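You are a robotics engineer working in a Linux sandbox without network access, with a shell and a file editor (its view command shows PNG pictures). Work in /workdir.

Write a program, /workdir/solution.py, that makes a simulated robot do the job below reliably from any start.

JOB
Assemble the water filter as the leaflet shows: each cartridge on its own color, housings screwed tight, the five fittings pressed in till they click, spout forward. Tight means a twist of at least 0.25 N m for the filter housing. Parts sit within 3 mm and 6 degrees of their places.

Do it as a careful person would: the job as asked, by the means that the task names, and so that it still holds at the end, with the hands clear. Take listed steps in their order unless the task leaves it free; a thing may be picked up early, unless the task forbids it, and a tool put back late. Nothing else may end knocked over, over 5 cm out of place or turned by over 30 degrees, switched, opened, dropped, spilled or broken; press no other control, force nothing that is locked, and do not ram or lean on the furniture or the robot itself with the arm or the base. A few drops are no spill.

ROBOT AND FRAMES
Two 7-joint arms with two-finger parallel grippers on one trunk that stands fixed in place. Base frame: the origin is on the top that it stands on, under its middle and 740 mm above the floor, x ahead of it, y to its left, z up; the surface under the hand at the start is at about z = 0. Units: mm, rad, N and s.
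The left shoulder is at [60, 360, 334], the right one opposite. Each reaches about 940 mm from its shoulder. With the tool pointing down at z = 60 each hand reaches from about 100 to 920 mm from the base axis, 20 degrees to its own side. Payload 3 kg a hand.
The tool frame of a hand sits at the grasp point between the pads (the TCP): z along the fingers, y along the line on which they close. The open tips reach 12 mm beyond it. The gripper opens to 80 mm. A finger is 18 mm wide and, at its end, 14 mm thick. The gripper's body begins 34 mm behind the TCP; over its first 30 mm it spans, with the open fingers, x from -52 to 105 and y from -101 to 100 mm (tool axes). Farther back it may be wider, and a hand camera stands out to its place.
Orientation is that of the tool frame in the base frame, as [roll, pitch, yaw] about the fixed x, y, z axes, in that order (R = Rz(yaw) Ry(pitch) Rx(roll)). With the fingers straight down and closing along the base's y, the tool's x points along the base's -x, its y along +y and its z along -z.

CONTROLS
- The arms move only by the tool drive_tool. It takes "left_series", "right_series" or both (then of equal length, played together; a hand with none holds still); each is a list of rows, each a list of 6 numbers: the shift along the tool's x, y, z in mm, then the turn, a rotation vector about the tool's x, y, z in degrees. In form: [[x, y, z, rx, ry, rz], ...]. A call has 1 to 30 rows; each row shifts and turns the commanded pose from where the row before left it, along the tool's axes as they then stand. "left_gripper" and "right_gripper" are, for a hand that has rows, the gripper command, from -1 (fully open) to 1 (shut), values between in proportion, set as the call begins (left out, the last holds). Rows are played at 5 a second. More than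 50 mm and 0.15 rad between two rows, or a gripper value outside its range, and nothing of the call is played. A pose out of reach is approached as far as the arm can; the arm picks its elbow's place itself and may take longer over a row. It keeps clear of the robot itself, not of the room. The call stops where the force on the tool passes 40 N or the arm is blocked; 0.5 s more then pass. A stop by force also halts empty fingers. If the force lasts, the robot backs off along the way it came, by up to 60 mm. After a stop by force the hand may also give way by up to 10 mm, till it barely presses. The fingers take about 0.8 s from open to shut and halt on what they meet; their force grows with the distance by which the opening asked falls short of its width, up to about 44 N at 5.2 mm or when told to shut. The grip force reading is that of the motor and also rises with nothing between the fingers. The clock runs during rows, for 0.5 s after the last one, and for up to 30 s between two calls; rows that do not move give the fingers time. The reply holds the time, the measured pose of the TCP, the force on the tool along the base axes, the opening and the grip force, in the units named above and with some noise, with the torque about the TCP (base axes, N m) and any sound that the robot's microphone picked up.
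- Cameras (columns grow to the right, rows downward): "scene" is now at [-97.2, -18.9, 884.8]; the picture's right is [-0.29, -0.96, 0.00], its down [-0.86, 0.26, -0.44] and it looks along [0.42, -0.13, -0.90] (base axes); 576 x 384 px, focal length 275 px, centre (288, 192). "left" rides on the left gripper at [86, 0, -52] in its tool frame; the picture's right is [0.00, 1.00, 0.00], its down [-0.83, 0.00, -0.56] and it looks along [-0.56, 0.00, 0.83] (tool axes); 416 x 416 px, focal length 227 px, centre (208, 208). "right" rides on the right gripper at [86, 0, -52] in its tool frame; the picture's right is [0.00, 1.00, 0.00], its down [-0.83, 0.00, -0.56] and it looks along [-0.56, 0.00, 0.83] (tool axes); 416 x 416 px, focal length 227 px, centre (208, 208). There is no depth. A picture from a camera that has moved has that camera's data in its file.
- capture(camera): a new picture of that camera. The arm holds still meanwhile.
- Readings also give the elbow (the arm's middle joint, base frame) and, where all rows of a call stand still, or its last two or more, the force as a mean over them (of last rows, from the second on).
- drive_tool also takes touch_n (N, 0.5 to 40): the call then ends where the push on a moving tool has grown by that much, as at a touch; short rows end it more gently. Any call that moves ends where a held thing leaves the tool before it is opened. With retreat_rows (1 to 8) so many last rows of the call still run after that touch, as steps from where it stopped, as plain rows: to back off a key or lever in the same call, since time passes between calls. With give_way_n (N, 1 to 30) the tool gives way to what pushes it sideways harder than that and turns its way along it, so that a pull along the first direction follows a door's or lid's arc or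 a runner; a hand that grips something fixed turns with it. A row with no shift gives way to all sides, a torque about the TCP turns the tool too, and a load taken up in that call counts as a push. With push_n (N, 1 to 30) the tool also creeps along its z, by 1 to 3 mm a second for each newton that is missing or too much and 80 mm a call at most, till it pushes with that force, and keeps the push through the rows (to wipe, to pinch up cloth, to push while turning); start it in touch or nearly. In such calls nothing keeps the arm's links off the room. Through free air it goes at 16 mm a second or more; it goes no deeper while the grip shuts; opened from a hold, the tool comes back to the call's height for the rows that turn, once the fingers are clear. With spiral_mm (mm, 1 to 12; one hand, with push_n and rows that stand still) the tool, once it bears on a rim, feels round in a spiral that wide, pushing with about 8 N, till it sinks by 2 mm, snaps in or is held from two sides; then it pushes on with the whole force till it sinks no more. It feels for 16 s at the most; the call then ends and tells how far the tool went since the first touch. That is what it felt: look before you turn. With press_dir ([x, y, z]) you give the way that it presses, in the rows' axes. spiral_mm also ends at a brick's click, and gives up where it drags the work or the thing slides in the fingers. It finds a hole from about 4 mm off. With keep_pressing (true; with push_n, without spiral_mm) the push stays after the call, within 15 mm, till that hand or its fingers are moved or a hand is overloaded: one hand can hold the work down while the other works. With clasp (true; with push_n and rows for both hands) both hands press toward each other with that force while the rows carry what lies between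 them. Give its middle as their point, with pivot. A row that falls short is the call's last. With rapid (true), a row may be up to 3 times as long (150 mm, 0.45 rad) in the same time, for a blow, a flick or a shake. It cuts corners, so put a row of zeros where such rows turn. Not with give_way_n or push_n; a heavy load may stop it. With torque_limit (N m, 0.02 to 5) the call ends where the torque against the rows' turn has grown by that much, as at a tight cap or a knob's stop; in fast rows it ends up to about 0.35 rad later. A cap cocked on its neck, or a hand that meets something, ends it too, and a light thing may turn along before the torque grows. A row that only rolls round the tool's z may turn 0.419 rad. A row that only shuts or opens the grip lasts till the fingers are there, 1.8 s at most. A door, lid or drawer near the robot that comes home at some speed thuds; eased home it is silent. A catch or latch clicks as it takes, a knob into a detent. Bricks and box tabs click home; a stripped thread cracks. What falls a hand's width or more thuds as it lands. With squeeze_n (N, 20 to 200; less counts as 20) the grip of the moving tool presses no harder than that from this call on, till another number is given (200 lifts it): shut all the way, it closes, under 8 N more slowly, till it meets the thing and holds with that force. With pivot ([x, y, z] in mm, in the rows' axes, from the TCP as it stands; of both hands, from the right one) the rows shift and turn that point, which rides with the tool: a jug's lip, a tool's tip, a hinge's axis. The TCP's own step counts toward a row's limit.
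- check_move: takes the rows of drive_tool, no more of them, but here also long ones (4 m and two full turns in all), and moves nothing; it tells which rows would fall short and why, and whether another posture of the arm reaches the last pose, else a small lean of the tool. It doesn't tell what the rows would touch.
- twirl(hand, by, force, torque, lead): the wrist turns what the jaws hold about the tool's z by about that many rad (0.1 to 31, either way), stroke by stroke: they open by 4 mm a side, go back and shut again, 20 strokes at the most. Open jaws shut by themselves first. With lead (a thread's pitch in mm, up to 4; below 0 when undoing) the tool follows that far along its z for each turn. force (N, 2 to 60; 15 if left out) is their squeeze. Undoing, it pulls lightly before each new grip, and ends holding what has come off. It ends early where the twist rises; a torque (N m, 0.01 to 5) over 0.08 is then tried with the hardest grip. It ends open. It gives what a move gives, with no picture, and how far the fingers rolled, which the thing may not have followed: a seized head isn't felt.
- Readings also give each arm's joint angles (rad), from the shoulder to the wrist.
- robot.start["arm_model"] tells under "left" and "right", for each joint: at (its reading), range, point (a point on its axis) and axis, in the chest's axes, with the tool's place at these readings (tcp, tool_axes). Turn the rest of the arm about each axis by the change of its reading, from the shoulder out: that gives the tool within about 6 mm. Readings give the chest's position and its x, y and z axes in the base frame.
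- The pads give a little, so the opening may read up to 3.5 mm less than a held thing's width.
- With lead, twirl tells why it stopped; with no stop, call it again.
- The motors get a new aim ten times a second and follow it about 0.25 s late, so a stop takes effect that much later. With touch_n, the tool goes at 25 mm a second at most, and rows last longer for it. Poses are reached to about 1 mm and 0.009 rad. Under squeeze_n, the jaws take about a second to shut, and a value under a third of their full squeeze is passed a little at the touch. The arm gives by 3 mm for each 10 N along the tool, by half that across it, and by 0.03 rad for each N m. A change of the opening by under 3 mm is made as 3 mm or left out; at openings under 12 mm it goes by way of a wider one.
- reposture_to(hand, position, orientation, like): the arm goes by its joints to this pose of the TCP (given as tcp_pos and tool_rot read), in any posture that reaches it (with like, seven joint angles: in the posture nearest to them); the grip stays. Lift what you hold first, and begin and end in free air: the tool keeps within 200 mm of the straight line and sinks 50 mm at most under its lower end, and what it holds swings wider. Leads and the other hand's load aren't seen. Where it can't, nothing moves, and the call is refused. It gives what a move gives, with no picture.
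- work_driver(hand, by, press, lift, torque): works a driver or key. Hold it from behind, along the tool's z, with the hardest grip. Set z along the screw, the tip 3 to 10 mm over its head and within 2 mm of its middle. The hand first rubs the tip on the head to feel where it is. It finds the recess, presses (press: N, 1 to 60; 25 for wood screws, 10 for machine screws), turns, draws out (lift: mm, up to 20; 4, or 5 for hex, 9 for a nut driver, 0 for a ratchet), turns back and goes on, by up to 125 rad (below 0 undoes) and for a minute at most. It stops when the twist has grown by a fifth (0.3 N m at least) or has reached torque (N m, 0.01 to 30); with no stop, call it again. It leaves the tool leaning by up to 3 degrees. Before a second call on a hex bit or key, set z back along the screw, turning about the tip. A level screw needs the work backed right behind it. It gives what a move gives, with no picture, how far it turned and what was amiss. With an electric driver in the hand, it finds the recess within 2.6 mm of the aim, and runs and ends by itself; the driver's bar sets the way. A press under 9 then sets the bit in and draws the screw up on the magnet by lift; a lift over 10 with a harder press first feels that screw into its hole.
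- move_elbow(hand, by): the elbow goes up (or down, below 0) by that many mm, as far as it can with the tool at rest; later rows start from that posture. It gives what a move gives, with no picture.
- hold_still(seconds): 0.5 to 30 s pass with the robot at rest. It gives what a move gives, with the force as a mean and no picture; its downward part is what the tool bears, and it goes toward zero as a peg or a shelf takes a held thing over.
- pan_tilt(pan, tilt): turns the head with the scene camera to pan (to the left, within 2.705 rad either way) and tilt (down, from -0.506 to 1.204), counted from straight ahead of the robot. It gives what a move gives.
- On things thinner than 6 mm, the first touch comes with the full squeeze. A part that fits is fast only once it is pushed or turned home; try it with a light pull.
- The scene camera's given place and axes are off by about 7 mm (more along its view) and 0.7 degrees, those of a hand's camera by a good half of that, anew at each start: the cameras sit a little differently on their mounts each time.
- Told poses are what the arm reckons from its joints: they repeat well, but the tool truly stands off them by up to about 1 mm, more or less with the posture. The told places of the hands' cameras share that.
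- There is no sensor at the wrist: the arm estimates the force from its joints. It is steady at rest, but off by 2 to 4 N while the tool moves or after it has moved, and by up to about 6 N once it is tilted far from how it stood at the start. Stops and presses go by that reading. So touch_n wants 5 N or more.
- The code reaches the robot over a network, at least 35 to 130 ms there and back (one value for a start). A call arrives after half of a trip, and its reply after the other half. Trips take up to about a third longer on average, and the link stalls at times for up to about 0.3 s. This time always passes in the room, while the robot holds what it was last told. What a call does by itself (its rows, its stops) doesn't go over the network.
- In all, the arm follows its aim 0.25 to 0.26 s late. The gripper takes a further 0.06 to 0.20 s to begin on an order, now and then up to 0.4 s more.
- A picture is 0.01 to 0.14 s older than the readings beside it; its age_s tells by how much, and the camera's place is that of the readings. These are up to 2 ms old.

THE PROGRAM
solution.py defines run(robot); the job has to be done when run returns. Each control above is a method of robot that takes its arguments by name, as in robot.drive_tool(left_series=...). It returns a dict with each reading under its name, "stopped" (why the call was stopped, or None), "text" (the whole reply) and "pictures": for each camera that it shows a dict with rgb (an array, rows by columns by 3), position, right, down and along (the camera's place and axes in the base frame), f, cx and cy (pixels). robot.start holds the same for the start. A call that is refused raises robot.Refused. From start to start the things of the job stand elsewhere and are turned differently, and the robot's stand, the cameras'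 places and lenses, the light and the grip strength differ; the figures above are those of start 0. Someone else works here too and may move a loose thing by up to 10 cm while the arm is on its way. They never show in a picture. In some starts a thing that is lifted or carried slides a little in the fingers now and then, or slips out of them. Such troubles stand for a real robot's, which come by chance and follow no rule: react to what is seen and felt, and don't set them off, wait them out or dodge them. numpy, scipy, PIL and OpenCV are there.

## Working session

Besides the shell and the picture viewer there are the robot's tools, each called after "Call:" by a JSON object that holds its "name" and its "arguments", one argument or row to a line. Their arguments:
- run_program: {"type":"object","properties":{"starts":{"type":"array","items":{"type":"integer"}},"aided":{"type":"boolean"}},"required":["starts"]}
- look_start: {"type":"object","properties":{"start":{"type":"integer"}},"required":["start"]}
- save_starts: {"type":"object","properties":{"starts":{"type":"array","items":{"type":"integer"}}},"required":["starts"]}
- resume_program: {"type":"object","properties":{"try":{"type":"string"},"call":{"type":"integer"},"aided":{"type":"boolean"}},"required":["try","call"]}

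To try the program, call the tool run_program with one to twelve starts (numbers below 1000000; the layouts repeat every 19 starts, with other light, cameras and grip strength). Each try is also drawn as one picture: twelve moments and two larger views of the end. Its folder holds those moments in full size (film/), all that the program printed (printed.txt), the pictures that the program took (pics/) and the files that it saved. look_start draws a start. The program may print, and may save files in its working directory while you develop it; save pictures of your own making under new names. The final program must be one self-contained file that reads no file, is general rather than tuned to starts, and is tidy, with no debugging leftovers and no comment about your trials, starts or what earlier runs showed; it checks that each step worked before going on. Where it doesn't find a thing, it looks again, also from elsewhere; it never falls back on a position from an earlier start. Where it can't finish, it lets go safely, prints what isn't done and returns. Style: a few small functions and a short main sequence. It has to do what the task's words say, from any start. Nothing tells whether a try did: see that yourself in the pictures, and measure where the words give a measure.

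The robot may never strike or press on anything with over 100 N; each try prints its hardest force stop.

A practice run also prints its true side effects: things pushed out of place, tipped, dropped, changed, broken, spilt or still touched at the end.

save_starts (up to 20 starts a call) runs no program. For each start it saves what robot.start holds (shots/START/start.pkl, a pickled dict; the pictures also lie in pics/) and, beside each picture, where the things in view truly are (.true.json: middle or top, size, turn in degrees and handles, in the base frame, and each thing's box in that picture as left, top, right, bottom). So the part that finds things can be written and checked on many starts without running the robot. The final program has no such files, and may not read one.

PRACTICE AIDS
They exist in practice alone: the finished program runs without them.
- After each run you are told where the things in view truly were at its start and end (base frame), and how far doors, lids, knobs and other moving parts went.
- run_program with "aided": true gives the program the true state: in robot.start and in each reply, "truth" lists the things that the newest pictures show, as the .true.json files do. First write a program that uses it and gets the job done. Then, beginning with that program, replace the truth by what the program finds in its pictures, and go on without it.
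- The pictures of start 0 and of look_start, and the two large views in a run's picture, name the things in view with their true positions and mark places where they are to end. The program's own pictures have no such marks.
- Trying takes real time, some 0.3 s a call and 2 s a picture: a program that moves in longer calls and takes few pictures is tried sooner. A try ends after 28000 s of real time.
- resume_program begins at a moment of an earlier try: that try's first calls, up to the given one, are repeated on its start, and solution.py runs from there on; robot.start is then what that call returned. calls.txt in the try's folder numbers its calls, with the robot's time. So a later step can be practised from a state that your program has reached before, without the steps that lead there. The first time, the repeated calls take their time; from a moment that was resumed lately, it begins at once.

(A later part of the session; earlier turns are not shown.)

Call:
{"name": "run_program", "arguments": {
  "starts": [200,201,202,203,204,205,206,207,208,209,210,211]
}}

```text
start 200: the program ran to its end; ended at 2161 s after 1170 calls; force stops 1, the hardest at 40 N; side effects: none; picture: runs/041_start200/film.png
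truly, at the start (base frame, mm): sediment cartridge middle [464.0, 478.0, 49.0], turned 161.0 degrees; carbon cartridge middle [476.0, 233.0, 39.0], turned -179.0 degrees; mineral cartridge middle [352.0, 525.0, 49.0], turned 168.0 degrees; filter housing middle [506.0, 48.0, 29.0], turned -87.0 degrees; filter housing middle [430.0, -183.0, 39.0], turned -33.0 degrees; filter housing middle [479.0, -279.0, 38.0], turned 38.0 degrees; inlet elbow middle [161.0, -163.0, 9.0], turned -63.0 degrees; pressure gauge middle [260.0, -304.0, 18.0], turned 66.0 degrees; flush stopper middle [157.0, -234.0, 9.0], turned 176.0 degrees; tap knob middle [325.0, -279.0, 26.0], turned 86.0 degrees; filter spout middle [294.0, -240.0, 74.0], turned -90.0 degrees; gray peg board middle [355.0, -155.0, 13.0], turned -90.0 degrees; water filter leaflet middle [645.0, 150.0, 133.0], turned -90.0 degrees; filter base middle [305.0, 150.0, 32.0], turned -90.0 degrees; gray rib board middle [317.0, 490.0, 9.0], turned -81.0 degrees
truly, at the end (base frame, mm): seal ring middle [334.0, 149.0, 42.0], turned 109.0 degrees; sediment cartridge middle [334.0, 235.0, 78.0], turned 75.0 degrees; seal ring middle [333.0, 64.0, 41.0], turned 161.0 degrees; carbon cartridge middle [333.0, 149.0, 78.0], turned 73.0 degrees; seal ring middle [334.0, 234.0, 41.0], turned -128.0 degrees; mineral cartridge middle [333.0, 63.0, 78.0], turned -77.0 degrees; filter housing middle [333.0, 63.0, 96.0], turned 178.0 degrees; filter housing middle [333.0, 149.0, 97.0], turned -116.0 degrees; filter housing middle [334.0, 235.0, 96.0], turned -40.0 degrees; inlet elbow middle [260.0, 265.0, 62.0], turned -92.0 degrees; pressure gauge middle [260.0, 201.0, 59.0], turned -10.0 degrees; flush stopper middle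 [259.0, 145.0, 57.0], turned -76.0 degrees; tap knob middle [259.0, 93.0, 57.0], turned 0.0 degrees; filter spout middle [235.0, 41.0, 102.0], turned -88.0 degrees
filter housing: the filter housing is not where it was
filter housing: the hand did not get down to it
The water filter is assembled.

start 201: the program ran to its end; ended at 1717 s after 907 calls; force stops 0; side effects: none; picture: runs/041_start201/film.png
truly, at the start (base frame, mm): seal ring middle [254.0, 354.0, 21.0], turned -91.0 degrees; sediment cartridge middle [397.0, 236.0, 49.0], turned 87.0 degrees; seal ring middle [253.0, 264.0, 21.0], turned -91.0 degrees; carbon cartridge middle [432.0, -109.0, 39.0], turned -1.0 degrees; seal ring middle [251.0, 174.0, 21.0], turned -91.0 degrees; mineral cartridge middle [324.0, 390.0, 49.0], turned -147.0 degrees; filter housing middle [377.0, -245.0, 63.0], turned -164.0 degrees; filter housing middle [399.0, -327.0, 39.0], turned 171.0 degrees; filter housing middle [432.0, -416.0, 39.0], turned 120.0 degrees; inlet elbow middle [152.0, -215.0, 9.0], turned -66.0 degrees; pressure gauge middle [225.0, -244.0, 28.0], turned 149.0 degrees; tap knob middle [516.0, -413.0, 26.0], turned 126.0 degrees; filter spout middle [299.0, -422.0, 74.0], turned -90.0 degrees; water filter leaflet middle [645.0, -50.0, 133.0], turned -90.0 degrees; gray peg board middle [361.0, -338.0, 13.0], turned -90.0 degrees; filter base middle [305.0, -50.0, 32.0], turned -90.0 degrees
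truly, at the end (base frame, mm): seal ring middle [331.0, -136.0, 41.0], turned 25.0 degrees; sediment cartridge middle [334.0, 36.0, 78.0], turned -2.0 degrees; seal ring middle [332.0, -51.0, 41.0], turned 109.0 degrees; carbon cartridge middle [332.0, -51.0, 78.0], turned -124.0 degrees; seal ring middle [334.0, 36.0, 41.0], turned -100.0 degrees; mineral cartridge middle [330.0, -136.0, 78.0], turned -45.0 degrees; filter housing middle [332.0, -50.0, 96.0], turned -140.0 degrees; filter housing middle [331.0, -136.0, 96.0], turned 176.0 degrees; filter housing middle [333.0, 36.0, 96.0], turned 37.0 degrees; inlet elbow middle [260.0, 67.0, 62.0], turned -89.0 degrees; pressure gauge middle [259.0, 3.0, 59.0], turned 28.0 degrees; flush stopper middle [258.0, -53.0, 57.0], turned -171.0 degrees; tap knob middle [257.0, -105.0, 57.0], turned -20.0 degrees; filter spout middle [233.0, -156.0, 102.0], turned -92.0 degrees
seal ring: it slipped out of the fingers
The water filter is assembled.

start 202: the program ran to its end; ended at 2209 s after 1229 calls; force stops 0; side effects: none; picture: runs/041_start202/film.png
truly, at the start (base frame, mm): sediment cartridge middle [363.0, 475.0, 49.0], turned -8.0 degrees; carbon cartridge middle [427.0, 270.0, 18.0], turned 178.0 degrees; mineral cartridge middle [456.0, 438.0, 49.0], turned 141.0 degrees; filter housing middle [397.0, -83.0, 39.0], turned -79.0 degrees; filter housing middle [394.0, -160.0, 38.0], turned -109.0 degrees; filter housing middle [470.0, -245.0, 38.0], turned -154.0 degrees; inlet elbow middle [177.0, -51.0, 14.0], turned 169.0 degrees; pressure gauge middle [205.0, -138.0, 28.0], turned -70.0 degrees; flush stopper middle [185.0, -285.0, 13.0], turned -129.0 degrees;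 tap knob middle [371.0, -257.0, 26.0], turned 129.0 degrees; filter spout middle [297.0, -243.0, 74.0], turned -88.0 degrees; water filter leaflet middle [645.0, 150.0, 133.0], turned -90.0 degrees; gray rib board middle [313.0, 474.0, 9.0], turned -92.0 degrees; gray peg board middle [355.0, -156.0, 13.0], turned -88.0 degrees; filter base middle [305.0, 150.0, 32.0], turned -90.0 degrees
truly, at the end (base frame, mm): seal ring middle [334.0, 61.0, 41.0], turned 68.0 degrees; sediment cartridge middle [334.0, 233.0, 78.0], turned -92.0 degrees; seal ring middle [334.0, 147.0, 41.0], turned 84.0 degrees; carbon cartridge middle [334.0, 148.0, 78.0], turned 154.0 degrees; seal ring middle [335.0, 234.0, 41.0], turned -173.0 degrees; mineral cartridge middle [333.0, 62.0, 78.0], turned 53.0 degrees; filter housing middle [334.0, 148.0, 96.0], turned -38.0 degrees; filter housing middle [333.0, 62.0, 96.0], turned -85.0 degrees; filter housing middle [334.0, 234.0, 96.0], turned 149.0 degrees; inlet elbow middle [260.0, 264.0, 62.0], turned -89.0 degrees; pressure gauge middle [260.0, 200.0, 59.0], turned 109.0 degrees; flush stopper middle [260.0, 144.0, 57.0], turned 108.0 degrees; tap knob middle [259.0, 92.0, 57.0], turned -71.0 degrees; filter spout middle [235.0, 41.0, 102.0], turned -92.0 degrees
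inlet elbow: the peg board is not where it was
The water filter is assembled.

start 203: the program ran to its end; ended at 1634 s after 856 calls; force stops 0; side effects: none; picture: runs/041_start203/film.png
truly, at the start (base frame, mm): seal ring middle [252.0, 433.0, 21.0], turned -87.0 degrees; sediment cartridge middle [439.0, 464.0, 49.0], turned 144.0 degrees; seal ring middle [256.0, 343.0, 21.0], turned -87.0 degrees; carbon cartridge middle [333.0, 259.0, 49.0], turned 142.0 degrees; seal ring middle [260.0, 253.0, 21.0], turned -87.0 degrees; mineral cartridge middle [464.0, 369.0, 49.0], turned -173.0 degrees; filter housing middle [453.0, 0.0, 29.0], turned -44.0 degrees; filter housing middle [479.0, -214.0, 39.0], turned 155.0 degrees; filter housing middle [493.0, -346.0, 39.0], turned 124.0 degrees; inlet elbow middle [205.0, -302.0, 19.0], turned -91.0 degrees; pressure gauge middle [232.0, -402.0, 18.0], turned -153.0 degrees; flush stopper middle [150.0, -247.0, 9.0], turned 157.0 degrees; tap knob middle [366.0, -248.0, 26.0], turned -150.0 degrees; filter spout middle [294.0, -340.0, 74.0], turned -90.0 degrees; water filter leaflet middle [645.0, 50.0, 133.0], turned -90.0 degrees; gray peg board middle [355.0, -255.0, 13.0], turned -90.0 degrees
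truly, at the end (base frame, mm): seal ring middle [334.0, 49.0, 41.0], turned 152.0 degrees; sediment cartridge middle [335.0, 134.0, 78.0], turned 88.0 degrees; seal ring middle [332.0, -37.0, 41.0], turned 12.0 degrees; carbon cartridge middle [334.0, 49.0, 78.0], turned 135.0 degrees; seal ring middle [336.0, 135.0, 41.0], turned 142.0 degrees; mineral cartridge middle [332.0, -37.0, 78.0], turned 3.0 degrees; filter housing middle [332.0, -37.0, 96.0], turned -129.0 degrees; filter housing middle [335.0, 135.0, 96.0], turned 144.0 degrees; filter housing middle [334.0, 49.0, 96.0], turned -148.0 degrees; inlet elbow middle [262.0, 166.0, 62.0], turned -90.0 degrees; pressure gauge middle [261.0, 102.0, 59.0], turned 109.0 degrees; flush stopper middle [260.0, 46.0, 57.0], turned -161.0 degrees; tap knob middle [259.0, -6.0, 57.0], turned 30.0 degrees; filter spout middle [234.0, -58.0, 102.0], turned -90.0 degrees
The water filter is assembled.

start 204: the program ran to its end; ended at 1886 s after 963 calls; force stops 0; side effects: none; picture: runs/041_start204/film.png
truly, at the start (base frame, mm): seal ring middle [256.0, 457.0, 21.0], turned -95.0 degrees; sediment cartridge middle [488.0, 277.0, 49.0], turned 7.0 degrees; seal ring middle [248.0, 367.0, 21.0], turned -95.0 degrees; carbon cartridge middle [495.0, 127.0, 39.0], turned -38.0 degrees; seal ring middle [240.0, 277.0, 21.0], turned -95.0 degrees; mineral cartridge middle [340.0, 489.0, 49.0], turned 110.0 degrees; filter housing middle [433.0, 0.0, 29.0], turned 173.0 degrees; filter housing middle [435.0, -192.0, 39.0], turned -4.0 degrees; filter housing middle [404.0, -310.0, 39.0], turned 15.0 degrees; inlet elbow middle [186.0, -160.0, 19.0], turned 118.0 degrees; pressure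 gauge middle [166.0, -241.0, 18.0], turned 117.0 degrees; flush stopper middle [252.0, -430.0, 9.0], turned -10.0 degrees; tap knob middle [581.0, -324.0, 16.0], turned -161.0 degrees; filter spout middle [294.0, -330.0, 74.0], turned -88.0 degrees; water filter leaflet middle [645.0, 50.0, 133.0], turned -90.0 degrees; gray peg board middle [351.0, -242.0, 13.0], turned -88.0 degrees
truly, at the end (base frame, mm): seal ring middle [334.0, -40.0, 41.0], turned -125.0 degrees; sediment cartridge middle [338.0, 132.0, 78.0], turned -151.0 degrees; seal ring middle [336.0, 46.0, 41.0], turned 112.0 degrees; carbon cartridge middle [336.0, 46.0, 78.0], turned -91.0 degrees; seal ring middle [339.0, 132.0, 41.0], turned 146.0 degrees; mineral cartridge middle [333.0, -41.0, 78.0], turned -58.0 degrees; filter housing middle [338.0, 132.0, 96.0], turned -167.0 degrees; filter housing middle [336.0, 46.0, 96.0], turned 26.0 degrees; filter housing middle [334.0, -40.0, 96.0], turned -12.0 degrees; inlet elbow middle [264.0, 163.0, 62.0], turned -91.0 degrees; pressure gauge middle [263.0, 99.0, 59.0], turned -111.0 degrees; flush stopper middle [262.0, 43.0, 57.0], turned 40.0 degrees; tap knob middle [260.0, -8.0, 57.0], turned -18.0 degrees; filter spout middle [236.0, -61.0, 102.0], turned -88.0 degrees
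The water filter is assembled.

start 205: the program ran to its end; ended at 1924 s after 1023 calls; force stops 0; side effects: none; picture: runs/041_start205/film.png
truly, at the start (base frame, mm): seal ring middle [217.0, 305.0, 21.0], turned -92.0 degrees; sediment cartridge middle [309.0, 349.0, 49.0], turned -36.0 degrees; seal ring middle [214.0, 215.0, 21.0], turned -92.0 degrees; carbon cartridge middle [503.0, -185.0, 39.0], turned -62.0 degrees; seal ring middle [212.0, 125.0, 21.0], turned -92.0 degrees; mineral cartridge middle [446.0, 155.0, 49.0], turned -82.0 degrees; filter housing middle [492.0, -251.0, 35.0], turned 146.0 degrees; filter housing middle [397.0, -414.0, 39.0], turned 136.0 degrees; filter housing middle [473.0, -512.0, 39.0], turned 142.0 degrees; inlet elbow middle [287.0, -566.0, 12.0], turned -130.0 degrees; pressure gauge middle [293.0, -371.0, 28.0], turned -120.0 degrees; tap knob middle [309.0, -276.0, 26.0], turned 134.0 degrees; filter spout middle [294.0, -490.0, 74.0], turned -90.0 degrees; water filter leaflet middle [645.0, -100.0, 133.0], turned -90.0 degrees; gray peg board middle [355.0, -405.0, 13.0], turned -90.0 degrees; filter base middle [305.0, -100.0, 32.0], turned -90.0 degrees
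truly, at the end (base frame, mm): seal ring middle [334.0, -186.0, 41.0], turned 87.0 degrees; sediment cartridge middle [333.0, -13.0, 78.0], turned 175.0 degrees; seal ring middle [334.0, -13.0, 41.0], turned 8.0 degrees; carbon cartridge middle [334.0, -100.0, 78.0], turned -131.0 degrees; seal ring middle [334.0, -99.0, 41.0], turned 56.0 degrees; mineral cartridge middle [335.0, -186.0, 78.0], turned 98.0 degrees; filter housing middle [334.0, -185.0, 96.0], turned -51.0 degrees; filter housing middle [334.0, -99.0, 96.0], turned -152.0 degrees; filter housing middle [333.0, -13.0, 96.0], turned 159.0 degrees; inlet elbow middle [258.0, 16.0, 62.0], turned -88.0 degrees; pressure gauge middle [259.0, -48.0, 59.0], turned 42.0 degrees; flush stopper middle [260.0, -104.0, 57.0], turned 108.0 degrees; tap knob middle [260.0, -156.0, 57.0], turned -4.0 degrees; filter spout middle [237.0, -209.0, 102.0], turned -87.0 degrees
The water filter is assembled.

start 206: the program ran to its end; ended at 3239 s after 1778 calls; force stops 0; side effects: wf elbow on the floor; picture: runs/041_start206/film.png
truly, at the start (base frame, mm): seal ring middle [237.0, 229.0, 21.0], turned -88.0 degrees; sediment cartridge middle [302.0, 327.0, 18.0], turned 7.0 degrees; seal ring middle [240.0, 139.0, 21.0], turned -88.0 degrees; carbon cartridge middle [421.0, -142.0, 39.0], turned 130.0 degrees; seal ring middle [243.0, 49.0, 21.0], turned -88.0 degrees; mineral cartridge middle [423.0, 273.0, 49.0], turned 99.0 degrees; filter housing middle [451.0, -325.0, 38.0], turned -112.0 degrees; filter housing middle [453.0, -402.0, 38.0], turned 131.0 degrees; filter housing middle [523.0, -536.0, 37.0], turned -108.0 degrees; pressure gauge middle [276.0, -448.0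, 28.0], turned -94.0 degrees; tap knob middle [361.0, -446.0, 26.0], turned 27.0 degrees; filter spout middle [294.0, -540.0, 74.0], turned -90.0 degrees; water filter leaflet middle [639.0, -94.0, 133.0], turned -90.0 degrees; gray peg board middle [355.0, -455.0, 13.0], turned -90.0 degrees; filter base middle [305.0, -150.0, 32.0], turned -90.0 degrees; folded blue t-shirt middle [884.0, -125.0, 31.0], turned 91.0 degrees
truly, at the end (base frame, mm): seal ring middle [333.0, -63.0, 41.0], turned 65.0 degrees; sediment cartridge middle [332.0, -63.0, 78.0], turned -78.0 degrees; carbon cartridge middle [333.0, -149.0, 78.0], turned 122.0 degrees; mineral cartridge middle [333.0, -235.0, 78.0], turned 49.0 degrees; filter housing middle [333.0, -148.0, 96.0], turned -103.0 degrees; filter housing middle [333.0, -234.0, 96.0], turned 109.0 degrees; filter housing middle [332.0, -62.0, 96.0], turned 21.0 degrees; pressure gauge middle [258.0, -97.0, 59.0], turned 8.0 degrees; flush stopper middle [259.0, -153.0, 57.0], turned -145.0 degrees; tap knob middle [259.0, -205.0, 57.0], turned 24.0 degrees; filter spout middle [294.0, -540.0, 74.0], turned -90.0 degrees
inlet elbow: it slipped out of the fingers
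inlet elbow: it was not found
inlet elbow: it was not found
inlet elbow: it was not found
inlet elbow: it was not found
inlet elbow: it was not found
inlet elbow: it was not found
inlet elbow: it was not found
inlet elbow: it was not found
inlet elbow: it was not found
Stopped: a step of the leaflet could not be finished
Not done: inlet elbow, filter spout

start 207: the program ran to its end; ended at 1929 s after 1024 calls; force stops 0; side effects: none; picture: runs/041_start207/film.png
truly, at the start (base frame, mm): seal ring middle [256.0, 236.0, 21.0], turned -91.0 degrees; sediment cartridge middle [457.0, 148.0, 49.0], turned -2.0 degrees; seal ring middle [254.0, 146.0, 21.0], turned -91.0 degrees; carbon cartridge middle [394.0, 49.0, 49.0], turned -111.0 degrees; seal ring middle [252.0, 56.0, 21.0], turned -91.0 degrees; mineral cartridge middle [321.0, 275.0, 49.0], turned 90.0 degrees; filter housing middle [473.0, -136.0, 29.0], turned 68.0 degrees; filter housing middle [418.0, -461.0, 39.0], turned 154.0 degrees; filter housing middle [434.0, -599.0, 37.0], turned -122.0 degrees; flush stopper middle [295.0, -402.0, 19.0], turned -30.0 degrees; tap knob middle [372.0, -660.0, 16.0], turned 110.0 degrees; filter spout middle [294.0, -540.0, 74.0], turned -90.0 degrees; water filter leaflet middle [645.0, -150.0, 133.0], turned -90.0 degrees; gray peg board middle [355.0, -455.0, 13.0], turned -90.0 degrees; filter base middle [305.0, -150.0, 32.0], turned -90.0 degrees; gray rib board middle [359.0, 143.0, 9.0], turned -91.0 degrees
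truly, at the end (base frame, mm): seal ring middle [334.0, -147.0, 41.0], turned -128.0 degrees; sediment cartridge middle [333.0, -61.0, 78.0], turned -114.0 degrees; seal ring middle [333.0, -61.0, 42.0], turned -70.0 degrees; carbon cartridge middle [334.0, -147.0, 78.0], turned -76.0 degrees; seal ring middle [336.0, -233.0, 41.0], turned 83.0 degrees; mineral cartridge middle [335.0, -232.0, 78.0], turned 118.0 degrees; filter housing middle [334.0, -147.0, 96.0], turned -174.0 degrees; filter housing middle [335.0, -233.0, 96.0], turned 78.0 degrees; filter housing middle [333.0, -61.0, 97.0], turned 171.0 degrees; inlet elbow middle [259.0, -31.0, 62.0], turned -89.0 degrees; pressure gauge middle [260.0, -95.0, 59.0], turned -83.0 degrees; flush stopper middle [260.0, -151.0, 57.0], turned -157.0 degrees; tap knob middle [261.0, -203.0, 57.0], turned -41.0 degrees; filter spout middle [238.0, -256.0, 102.0], turned -89.0 degrees
seal ring: the fingers did not close on it
The water filter is assembled.

start 208: the program ran to its end; ended at 1863 s after 985 calls; force stops 0; side effects: none; picture: runs/041_start208/film.png
truly, at the start (base frame, mm): seal ring middle [251.0, 502.0, 21.0], turned -95.0 degrees; sediment cartridge middle [399.0, 402.0, 49.0], turned 22.0 degrees; seal ring middle [243.0, 412.0, 21.0], turned -95.0 degrees; carbon cartridge middle [418.0, 178.0, 39.0], turned -35.0 degrees; seal ring middle [235.0, 322.0, 21.0], turned -95.0 degrees; mineral cartridge middle [425.0, 488.0, 49.0], turned -101.0 degrees; filter housing middle [445.0, -44.0, 29.0], turned -122.0 degrees; filter housing middle [372.0, -181.0, 39.0], turned 1.0 degrees; filter housing middle [467.0, -242.0, 39.0], turned 36.0 degrees; inlet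 elbow middle [270.0, -133.0, 19.0], turned -129.0 degrees; pressure gauge middle [147.0, -166.0, 18.0], turned 35.0 degrees; flush stopper middle [288.0, -438.0, 9.0], turned 106.0 degrees; tap knob middle [343.0, -254.0, 26.0], turned -43.0 degrees; filter spout middle [294.0, -340.0, 74.0], turned -90.0 degrees; water filter leaflet middle [645.0, 50.0, 133.0], turned -90.0 degrees; gray peg board middle [355.0, -255.0, 13.0], turned -90.0 degrees
truly, at the end (base frame, mm): seal ring middle [333.0, -36.0, 42.0], turned -157.0 degrees; sediment cartridge middle [333.0, 136.0, 78.0], turned -9.0 degrees; seal ring middle [333.0, 136.0, 41.0], turned -168.0 degrees; carbon cartridge middle [333.0, 50.0, 78.0], turned 135.0 degrees; seal ring middle [332.0, 49.0, 41.0], turned 86.0 degrees; mineral cartridge middle [332.0, -36.0, 78.0], turned -134.0 degrees; filter housing middle [333.0, 50.0, 96.0], turned 73.0 degrees; filter housing middle [333.0, 136.0, 96.0], turned -171.0 degrees; filter housing middle [332.0, -36.0, 97.0], turned 29.0 degrees; inlet elbow middle [259.0, 166.0, 62.0], turned -89.0 degrees; pressure gauge middle [259.0, 102.0, 59.0], turned -114.0 degrees; flush stopper middle [259.0, 46.0, 57.0], turned 36.0 degrees; tap knob middle [258.0, -6.0, 57.0], turned -177.0 degrees; filter spout middle [234.0, -57.0, 102.0], turned -92.0 degrees
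The water filter is assembled.

start 209: the program ran to its end; ended at 2441 s after 1274 calls; force stops 1, the hardest at 40 N; side effects: none; picture: runs/041_start209/film.png
truly, at the start (base frame, mm): seal ring middle [198.0, 260.0, 21.0], turned -98.0 degrees; sediment cartridge middle [260.0, 186.0, 49.0], turned 95.0 degrees; seal ring middle [186.0, 171.0, 21.0], turned -98.0 degrees; carbon cartridge middle [367.0, -55.0, 39.0], turned -110.0 degrees; seal ring middle [174.0, 82.0, 21.0], turned -98.0 degrees; mineral cartridge middle [316.0, 132.0, 49.0], turned 79.0 degrees; filter housing middle [434.0, -270.0, 29.0], turned 34.0 degrees; filter housing middle [395.0, -455.0, 63.0], turned -90.0 degrees; filter housing middle [429.0, -558.0, 39.0], turned -146.0 degrees; tap knob middle [311.0, -420.0, 25.0], turned -89.0 degrees; filter spout middle [244.0, -540.0, 74.0], turned -90.0 degrees; water filter leaflet middle [595.0, -150.0, 133.0], turned -90.0 degrees; gray peg board middle [305.0, -455.0, 13.0], turned -90.0 degrees; folded blue t-shirt middle [834.0, -125.0, 31.0], turned 91.0 degrees; filter base middle [255.0, -150.0, 32.0], turned -90.0 degrees
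truly, at the end (base frame, mm): seal ring middle [283.0, -233.0, 41.0], turned 139.0 degrees; sediment cartridge middle [277.0, -61.0, 78.0], turned 87.0 degrees; seal ring middle [279.0, -146.0, 41.0], turned -114.0 degrees; carbon cartridge middle [280.0, -147.0, 78.0], turned -11.0 degrees; seal ring middle [277.0, -61.0, 41.0], turned -134.0 degrees; mineral cartridge middle [282.0, -233.0, 78.0], turned -109.0 degrees; filter housing middle [280.0, -147.0, 96.0], turned 2.0 degrees; filter housing middle [282.0, -233.0, 96.0], turned 105.0 degrees; filter housing middle [277.0, -61.0, 96.0], turned 147.0 degrees; inlet elbow middle [202.0, -33.0, 62.0], turned -87.0 degrees; pressure gauge middle [204.0, -97.0, 59.0], turned 44.0 degrees; flush stopper middle [206.0, -153.0, 57.0], turned -145.0 degrees; tap knob middle [207.0, -205.0, 57.0], turned -130.0 degrees; filter spout middle [185.0, -257.0, 102.0], turned -90.0 degrees
flush stopper: the hand did not get down to it
flush stopper: the hand did not get down to it
The water filter is assembled.

start 210: the program ran to its end; ended at 2220 s after 1201 calls; force stops 0; side effects: none; picture: runs/041_start210/film.png
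truly, at the start (base frame, mm): seal ring middle [238.0, 584.0, 21.0], turned -86.0 degrees; sediment cartridge middle [475.0, 475.0, 49.0], turned 33.0 degrees; seal ring middle [244.0, 494.0, 21.0], turned -86.0 degrees; carbon cartridge middle [490.0, 173.0, 39.0], turned 129.0 degrees; seal ring middle [251.0, 405.0, 21.0], turned -86.0 degrees; mineral cartridge middle [344.0, 480.0, 49.0], turned 50.0 degrees; filter housing middle [415.0, 35.0, 29.0], turned 164.0 degrees; filter housing middle [518.0, -129.0, 37.0], turned -88.0 degrees; filter housing middle [442.0, -314.0, 33.0], turned -80.0 degrees; inlet elbow middle [221.0, -291.0, 19.0], turned 166.0 degrees; pressure gauge middle [177.0, -41.0, 18.0], turned -128.0 degrees; flush stopper middle [334.0, -324.0, 9.0], turned -133.0 degrees; tap knob middle [404.0, -94.0, 26.0], turned 40.0 degrees; filter spout middle [294.0, -240.0, 74.0], turned -90.0 degrees; water filter leaflet middle [639.0, 161.0, 133.0], turned -89.0 degrees; gray peg board middle [355.0, -155.0, 13.0], turned -90.0 degrees
truly, at the end (base frame, mm): seal ring middle [336.0, 148.0, 41.0], turned -172.0 degrees; sediment cartridge middle [336.0, 233.0, 78.0], turned -47.0 degrees; seal ring middle [333.0, 61.0, 41.0], turned 142.0 degrees; carbon cartridge middle [335.0, 148.0, 78.0], turned -121.0 degrees; seal ring middle [337.0, 233.0, 42.0], turned 20.0 degrees; mineral cartridge middle [334.0, 61.0, 78.0], turned 178.0 degrees; filter housing middle [335.0, 147.0, 96.0], turned 126.0 degrees; filter housing middle [336.0, 233.0, 97.0], turned 100.0 degrees; filter housing middle [334.0, 61.0, 96.0], turned 130.0 degrees; inlet elbow middle [263.0, 264.0, 62.0], turned -92.0 degrees; pressure gauge middle [262.0, 200.0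, 59.0], turned 22.0 degrees; flush stopper middle [261.0, 144.0, 57.0], turned 55.0 degrees; tap knob middle [260.0, 92.0, 57.0], turned -150.0 degrees; filter spout middle [236.0, 41.0, 102.0], turned -91.0 degrees
inlet elbow: there is no free way for the arm
inlet elbow: it did not go in
The water filter is assembled.

start 211: the program ran to its end; ended at 1982 s after 1001 calls; force stops 0; side effects: none; picture: runs/041_start211/film.png
truly, at the start (base frame, mm): sediment cartridge middle [350.0, 454.0, 49.0], turned -162.0 degrees; carbon cartridge middle [435.0, 241.0, 39.0], turned 82.0 degrees; seal ring middle [234.0, 396.0, 21.0], turned -82.0 degrees; mineral cartridge middle [306.0, 541.0, 49.0], turned 50.0 degrees; filter housing middle [494.0, -60.0, 38.0], turned -19.0 degrees; filter housing middle [408.0, -95.0, 39.0], turned -178.0 degrees; filter housing middle [462.0, -219.0, 39.0], turned -135.0 degrees; inlet elbow middle [149.0, -72.0, 9.0], turned 148.0 degrees; pressure gauge middle [155.0, -180.0, 18.0], turned -1.0 degrees; flush stopper middle [206.0, -81.0, 20.0], turned 127.0 degrees; tap knob middle [319.0, -293.0, 26.0], turned 42.0 degrees; filter spout middle [300.0, -250.0, 74.0], turned -90.0 degrees; gray rib board middle [326.0, 499.0, 9.0], turned -82.0 degrees; water filter leaflet middle [645.0, 150.0, 133.0], turned -90.0 degrees; gray peg board middle [360.0, -165.0, 13.0], turned -90.0 degrees; filter base middle [305.0, 150.0, 32.0], turned -90.0 degrees
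truly, at the end (base frame, mm): seal ring middle [333.0, 62.0, 41.0], turned 141.0 degrees; sediment cartridge middle [332.0, 234.0, 78.0], turned -15.0 degrees; seal ring middle [332.0, 234.0, 41.0], turned 131.0 degrees; carbon cartridge middle [333.0, 149.0, 78.0], turned 145.0 degrees; seal ring middle [333.0, 148.0, 41.0], turned -63.0 degrees; mineral cartridge middle [333.0, 63.0, 78.0], turned 165.0 degrees; filter housing middle [332.0, 235.0, 96.0], turned -33.0 degrees; filter housing middle [333.0, 149.0, 96.0], turned 68.0 degrees; filter housing middle [333.0, 63.0, 96.0], turned -106.0 degrees; inlet elbow middle [258.0, 264.0, 62.0], turned -90.0 degrees; pressure gauge middle [259.0, 200.0, 59.0], turned 154.0 degrees; flush stopper middle [259.0, 144.0, 57.0], turned -137.0 degrees; tap knob middle [259.0, 92.0, 57.0], turned 18.0 degrees; filter spout middle [236.0, 41.0, 102.0], turned -92.0 degrees
seal ring: it slipped out of the fingers
seal ring: it slipped out of the fingers
The water filter is assembled.
```

```bash
cd /workdir && ls runs | tail -15 && cmp solution.py solution_v041.py && echo same && ls runs/041_start206 && cat runs/041_start206/printed.txt
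```

```text
040_start94
040_start97
040_start98
041_start200
041_start201
041_start202
041_start203
041_start204
041_start205
041_start206
041_start207
041_start208
041_start209
041_start210
041_start211
same
calls.txt
film
film.png
pics
printed.txt
solution.py
inlet elbow: it slipped out of the fingers
inlet elbow: it was not found
inlet elbow: it was not found
inlet elbow: it was not found
inlet elbow: it was not found
inlet elbow: it was not found
inlet elbow: it was not found
inlet elbow: it was not found
inlet elbow: it was not found
inlet elbow: it was not found
Stopped: a step of the leaflet could not be finished
Not done: inlet elbow, filter spout
```

View /workdir/runs/041_start206/film.png

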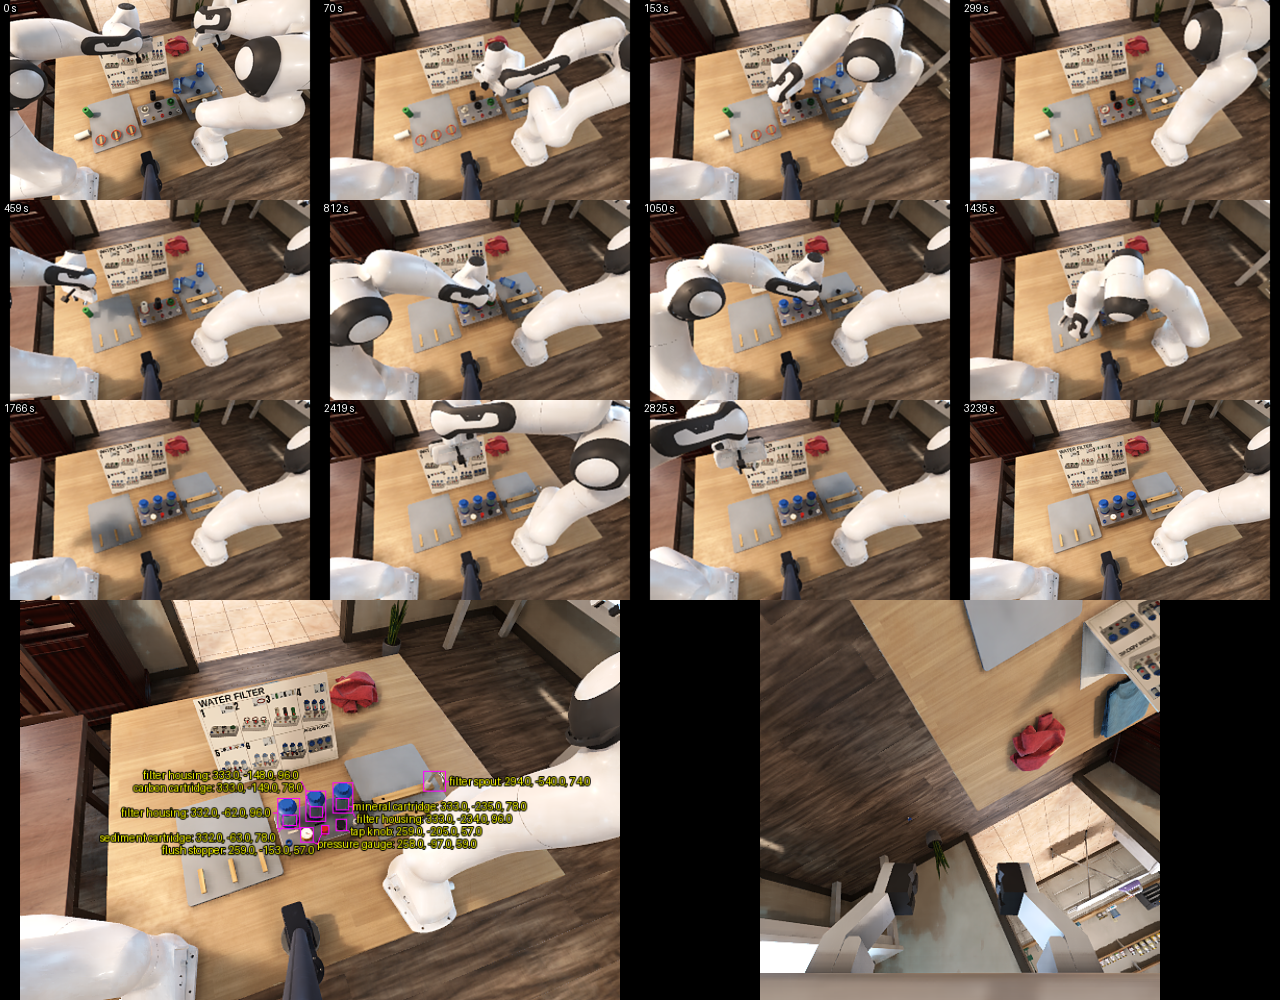

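```bash
cd /workdir && wc -l runs/041_start206/calls.txt && head -5 runs/041_start206/calls.txt | cut -c1-400; grep -n -i -E "left the tool|slip|thud|force|stopp" runs/041_start206/calls.txt | cut -c1-300 | tail -40; echo; for s in 200 209; do echo == $s; cat runs/041_start$s/printed.txt; done
```

```text
1778 runs/041_start206/calls.txt
1 1.5 s reposture_to
2 3.0 s reposture_to
3 4.8 s reposture_to
4 6.3 s reposture_to
5 7.8 s reposture_to

== 200
filter housing: the filter housing is not where it was
filter housing: the hand did not get down to it
The water filter is assembled.
== 209
flush stopper: the hand did not get down to it
flush stopper: the hand did not get down to it
The water filter is assembled.
```

View /workdir/runs/041_start211/film.png

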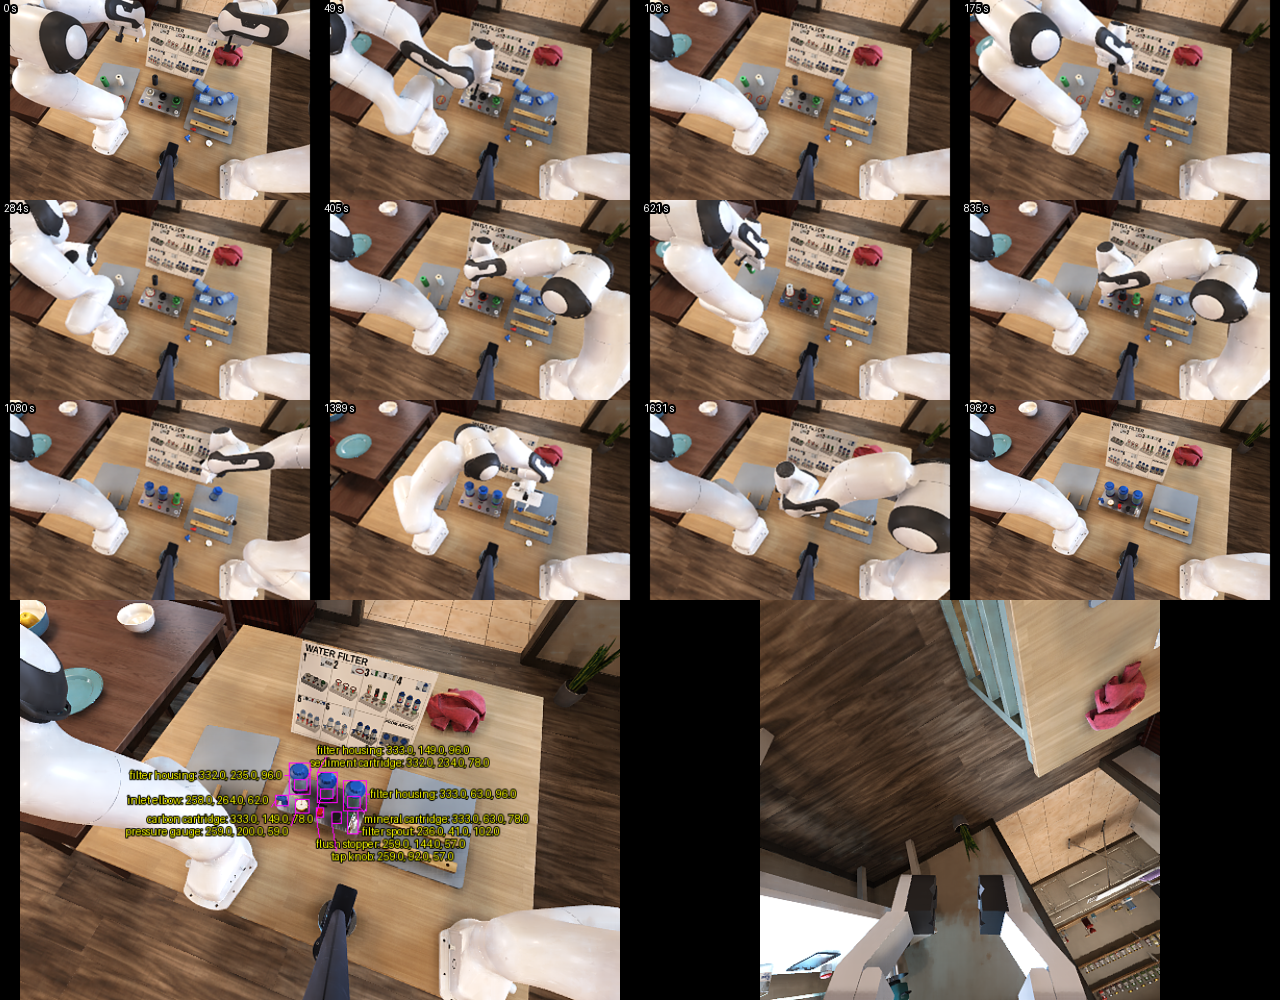

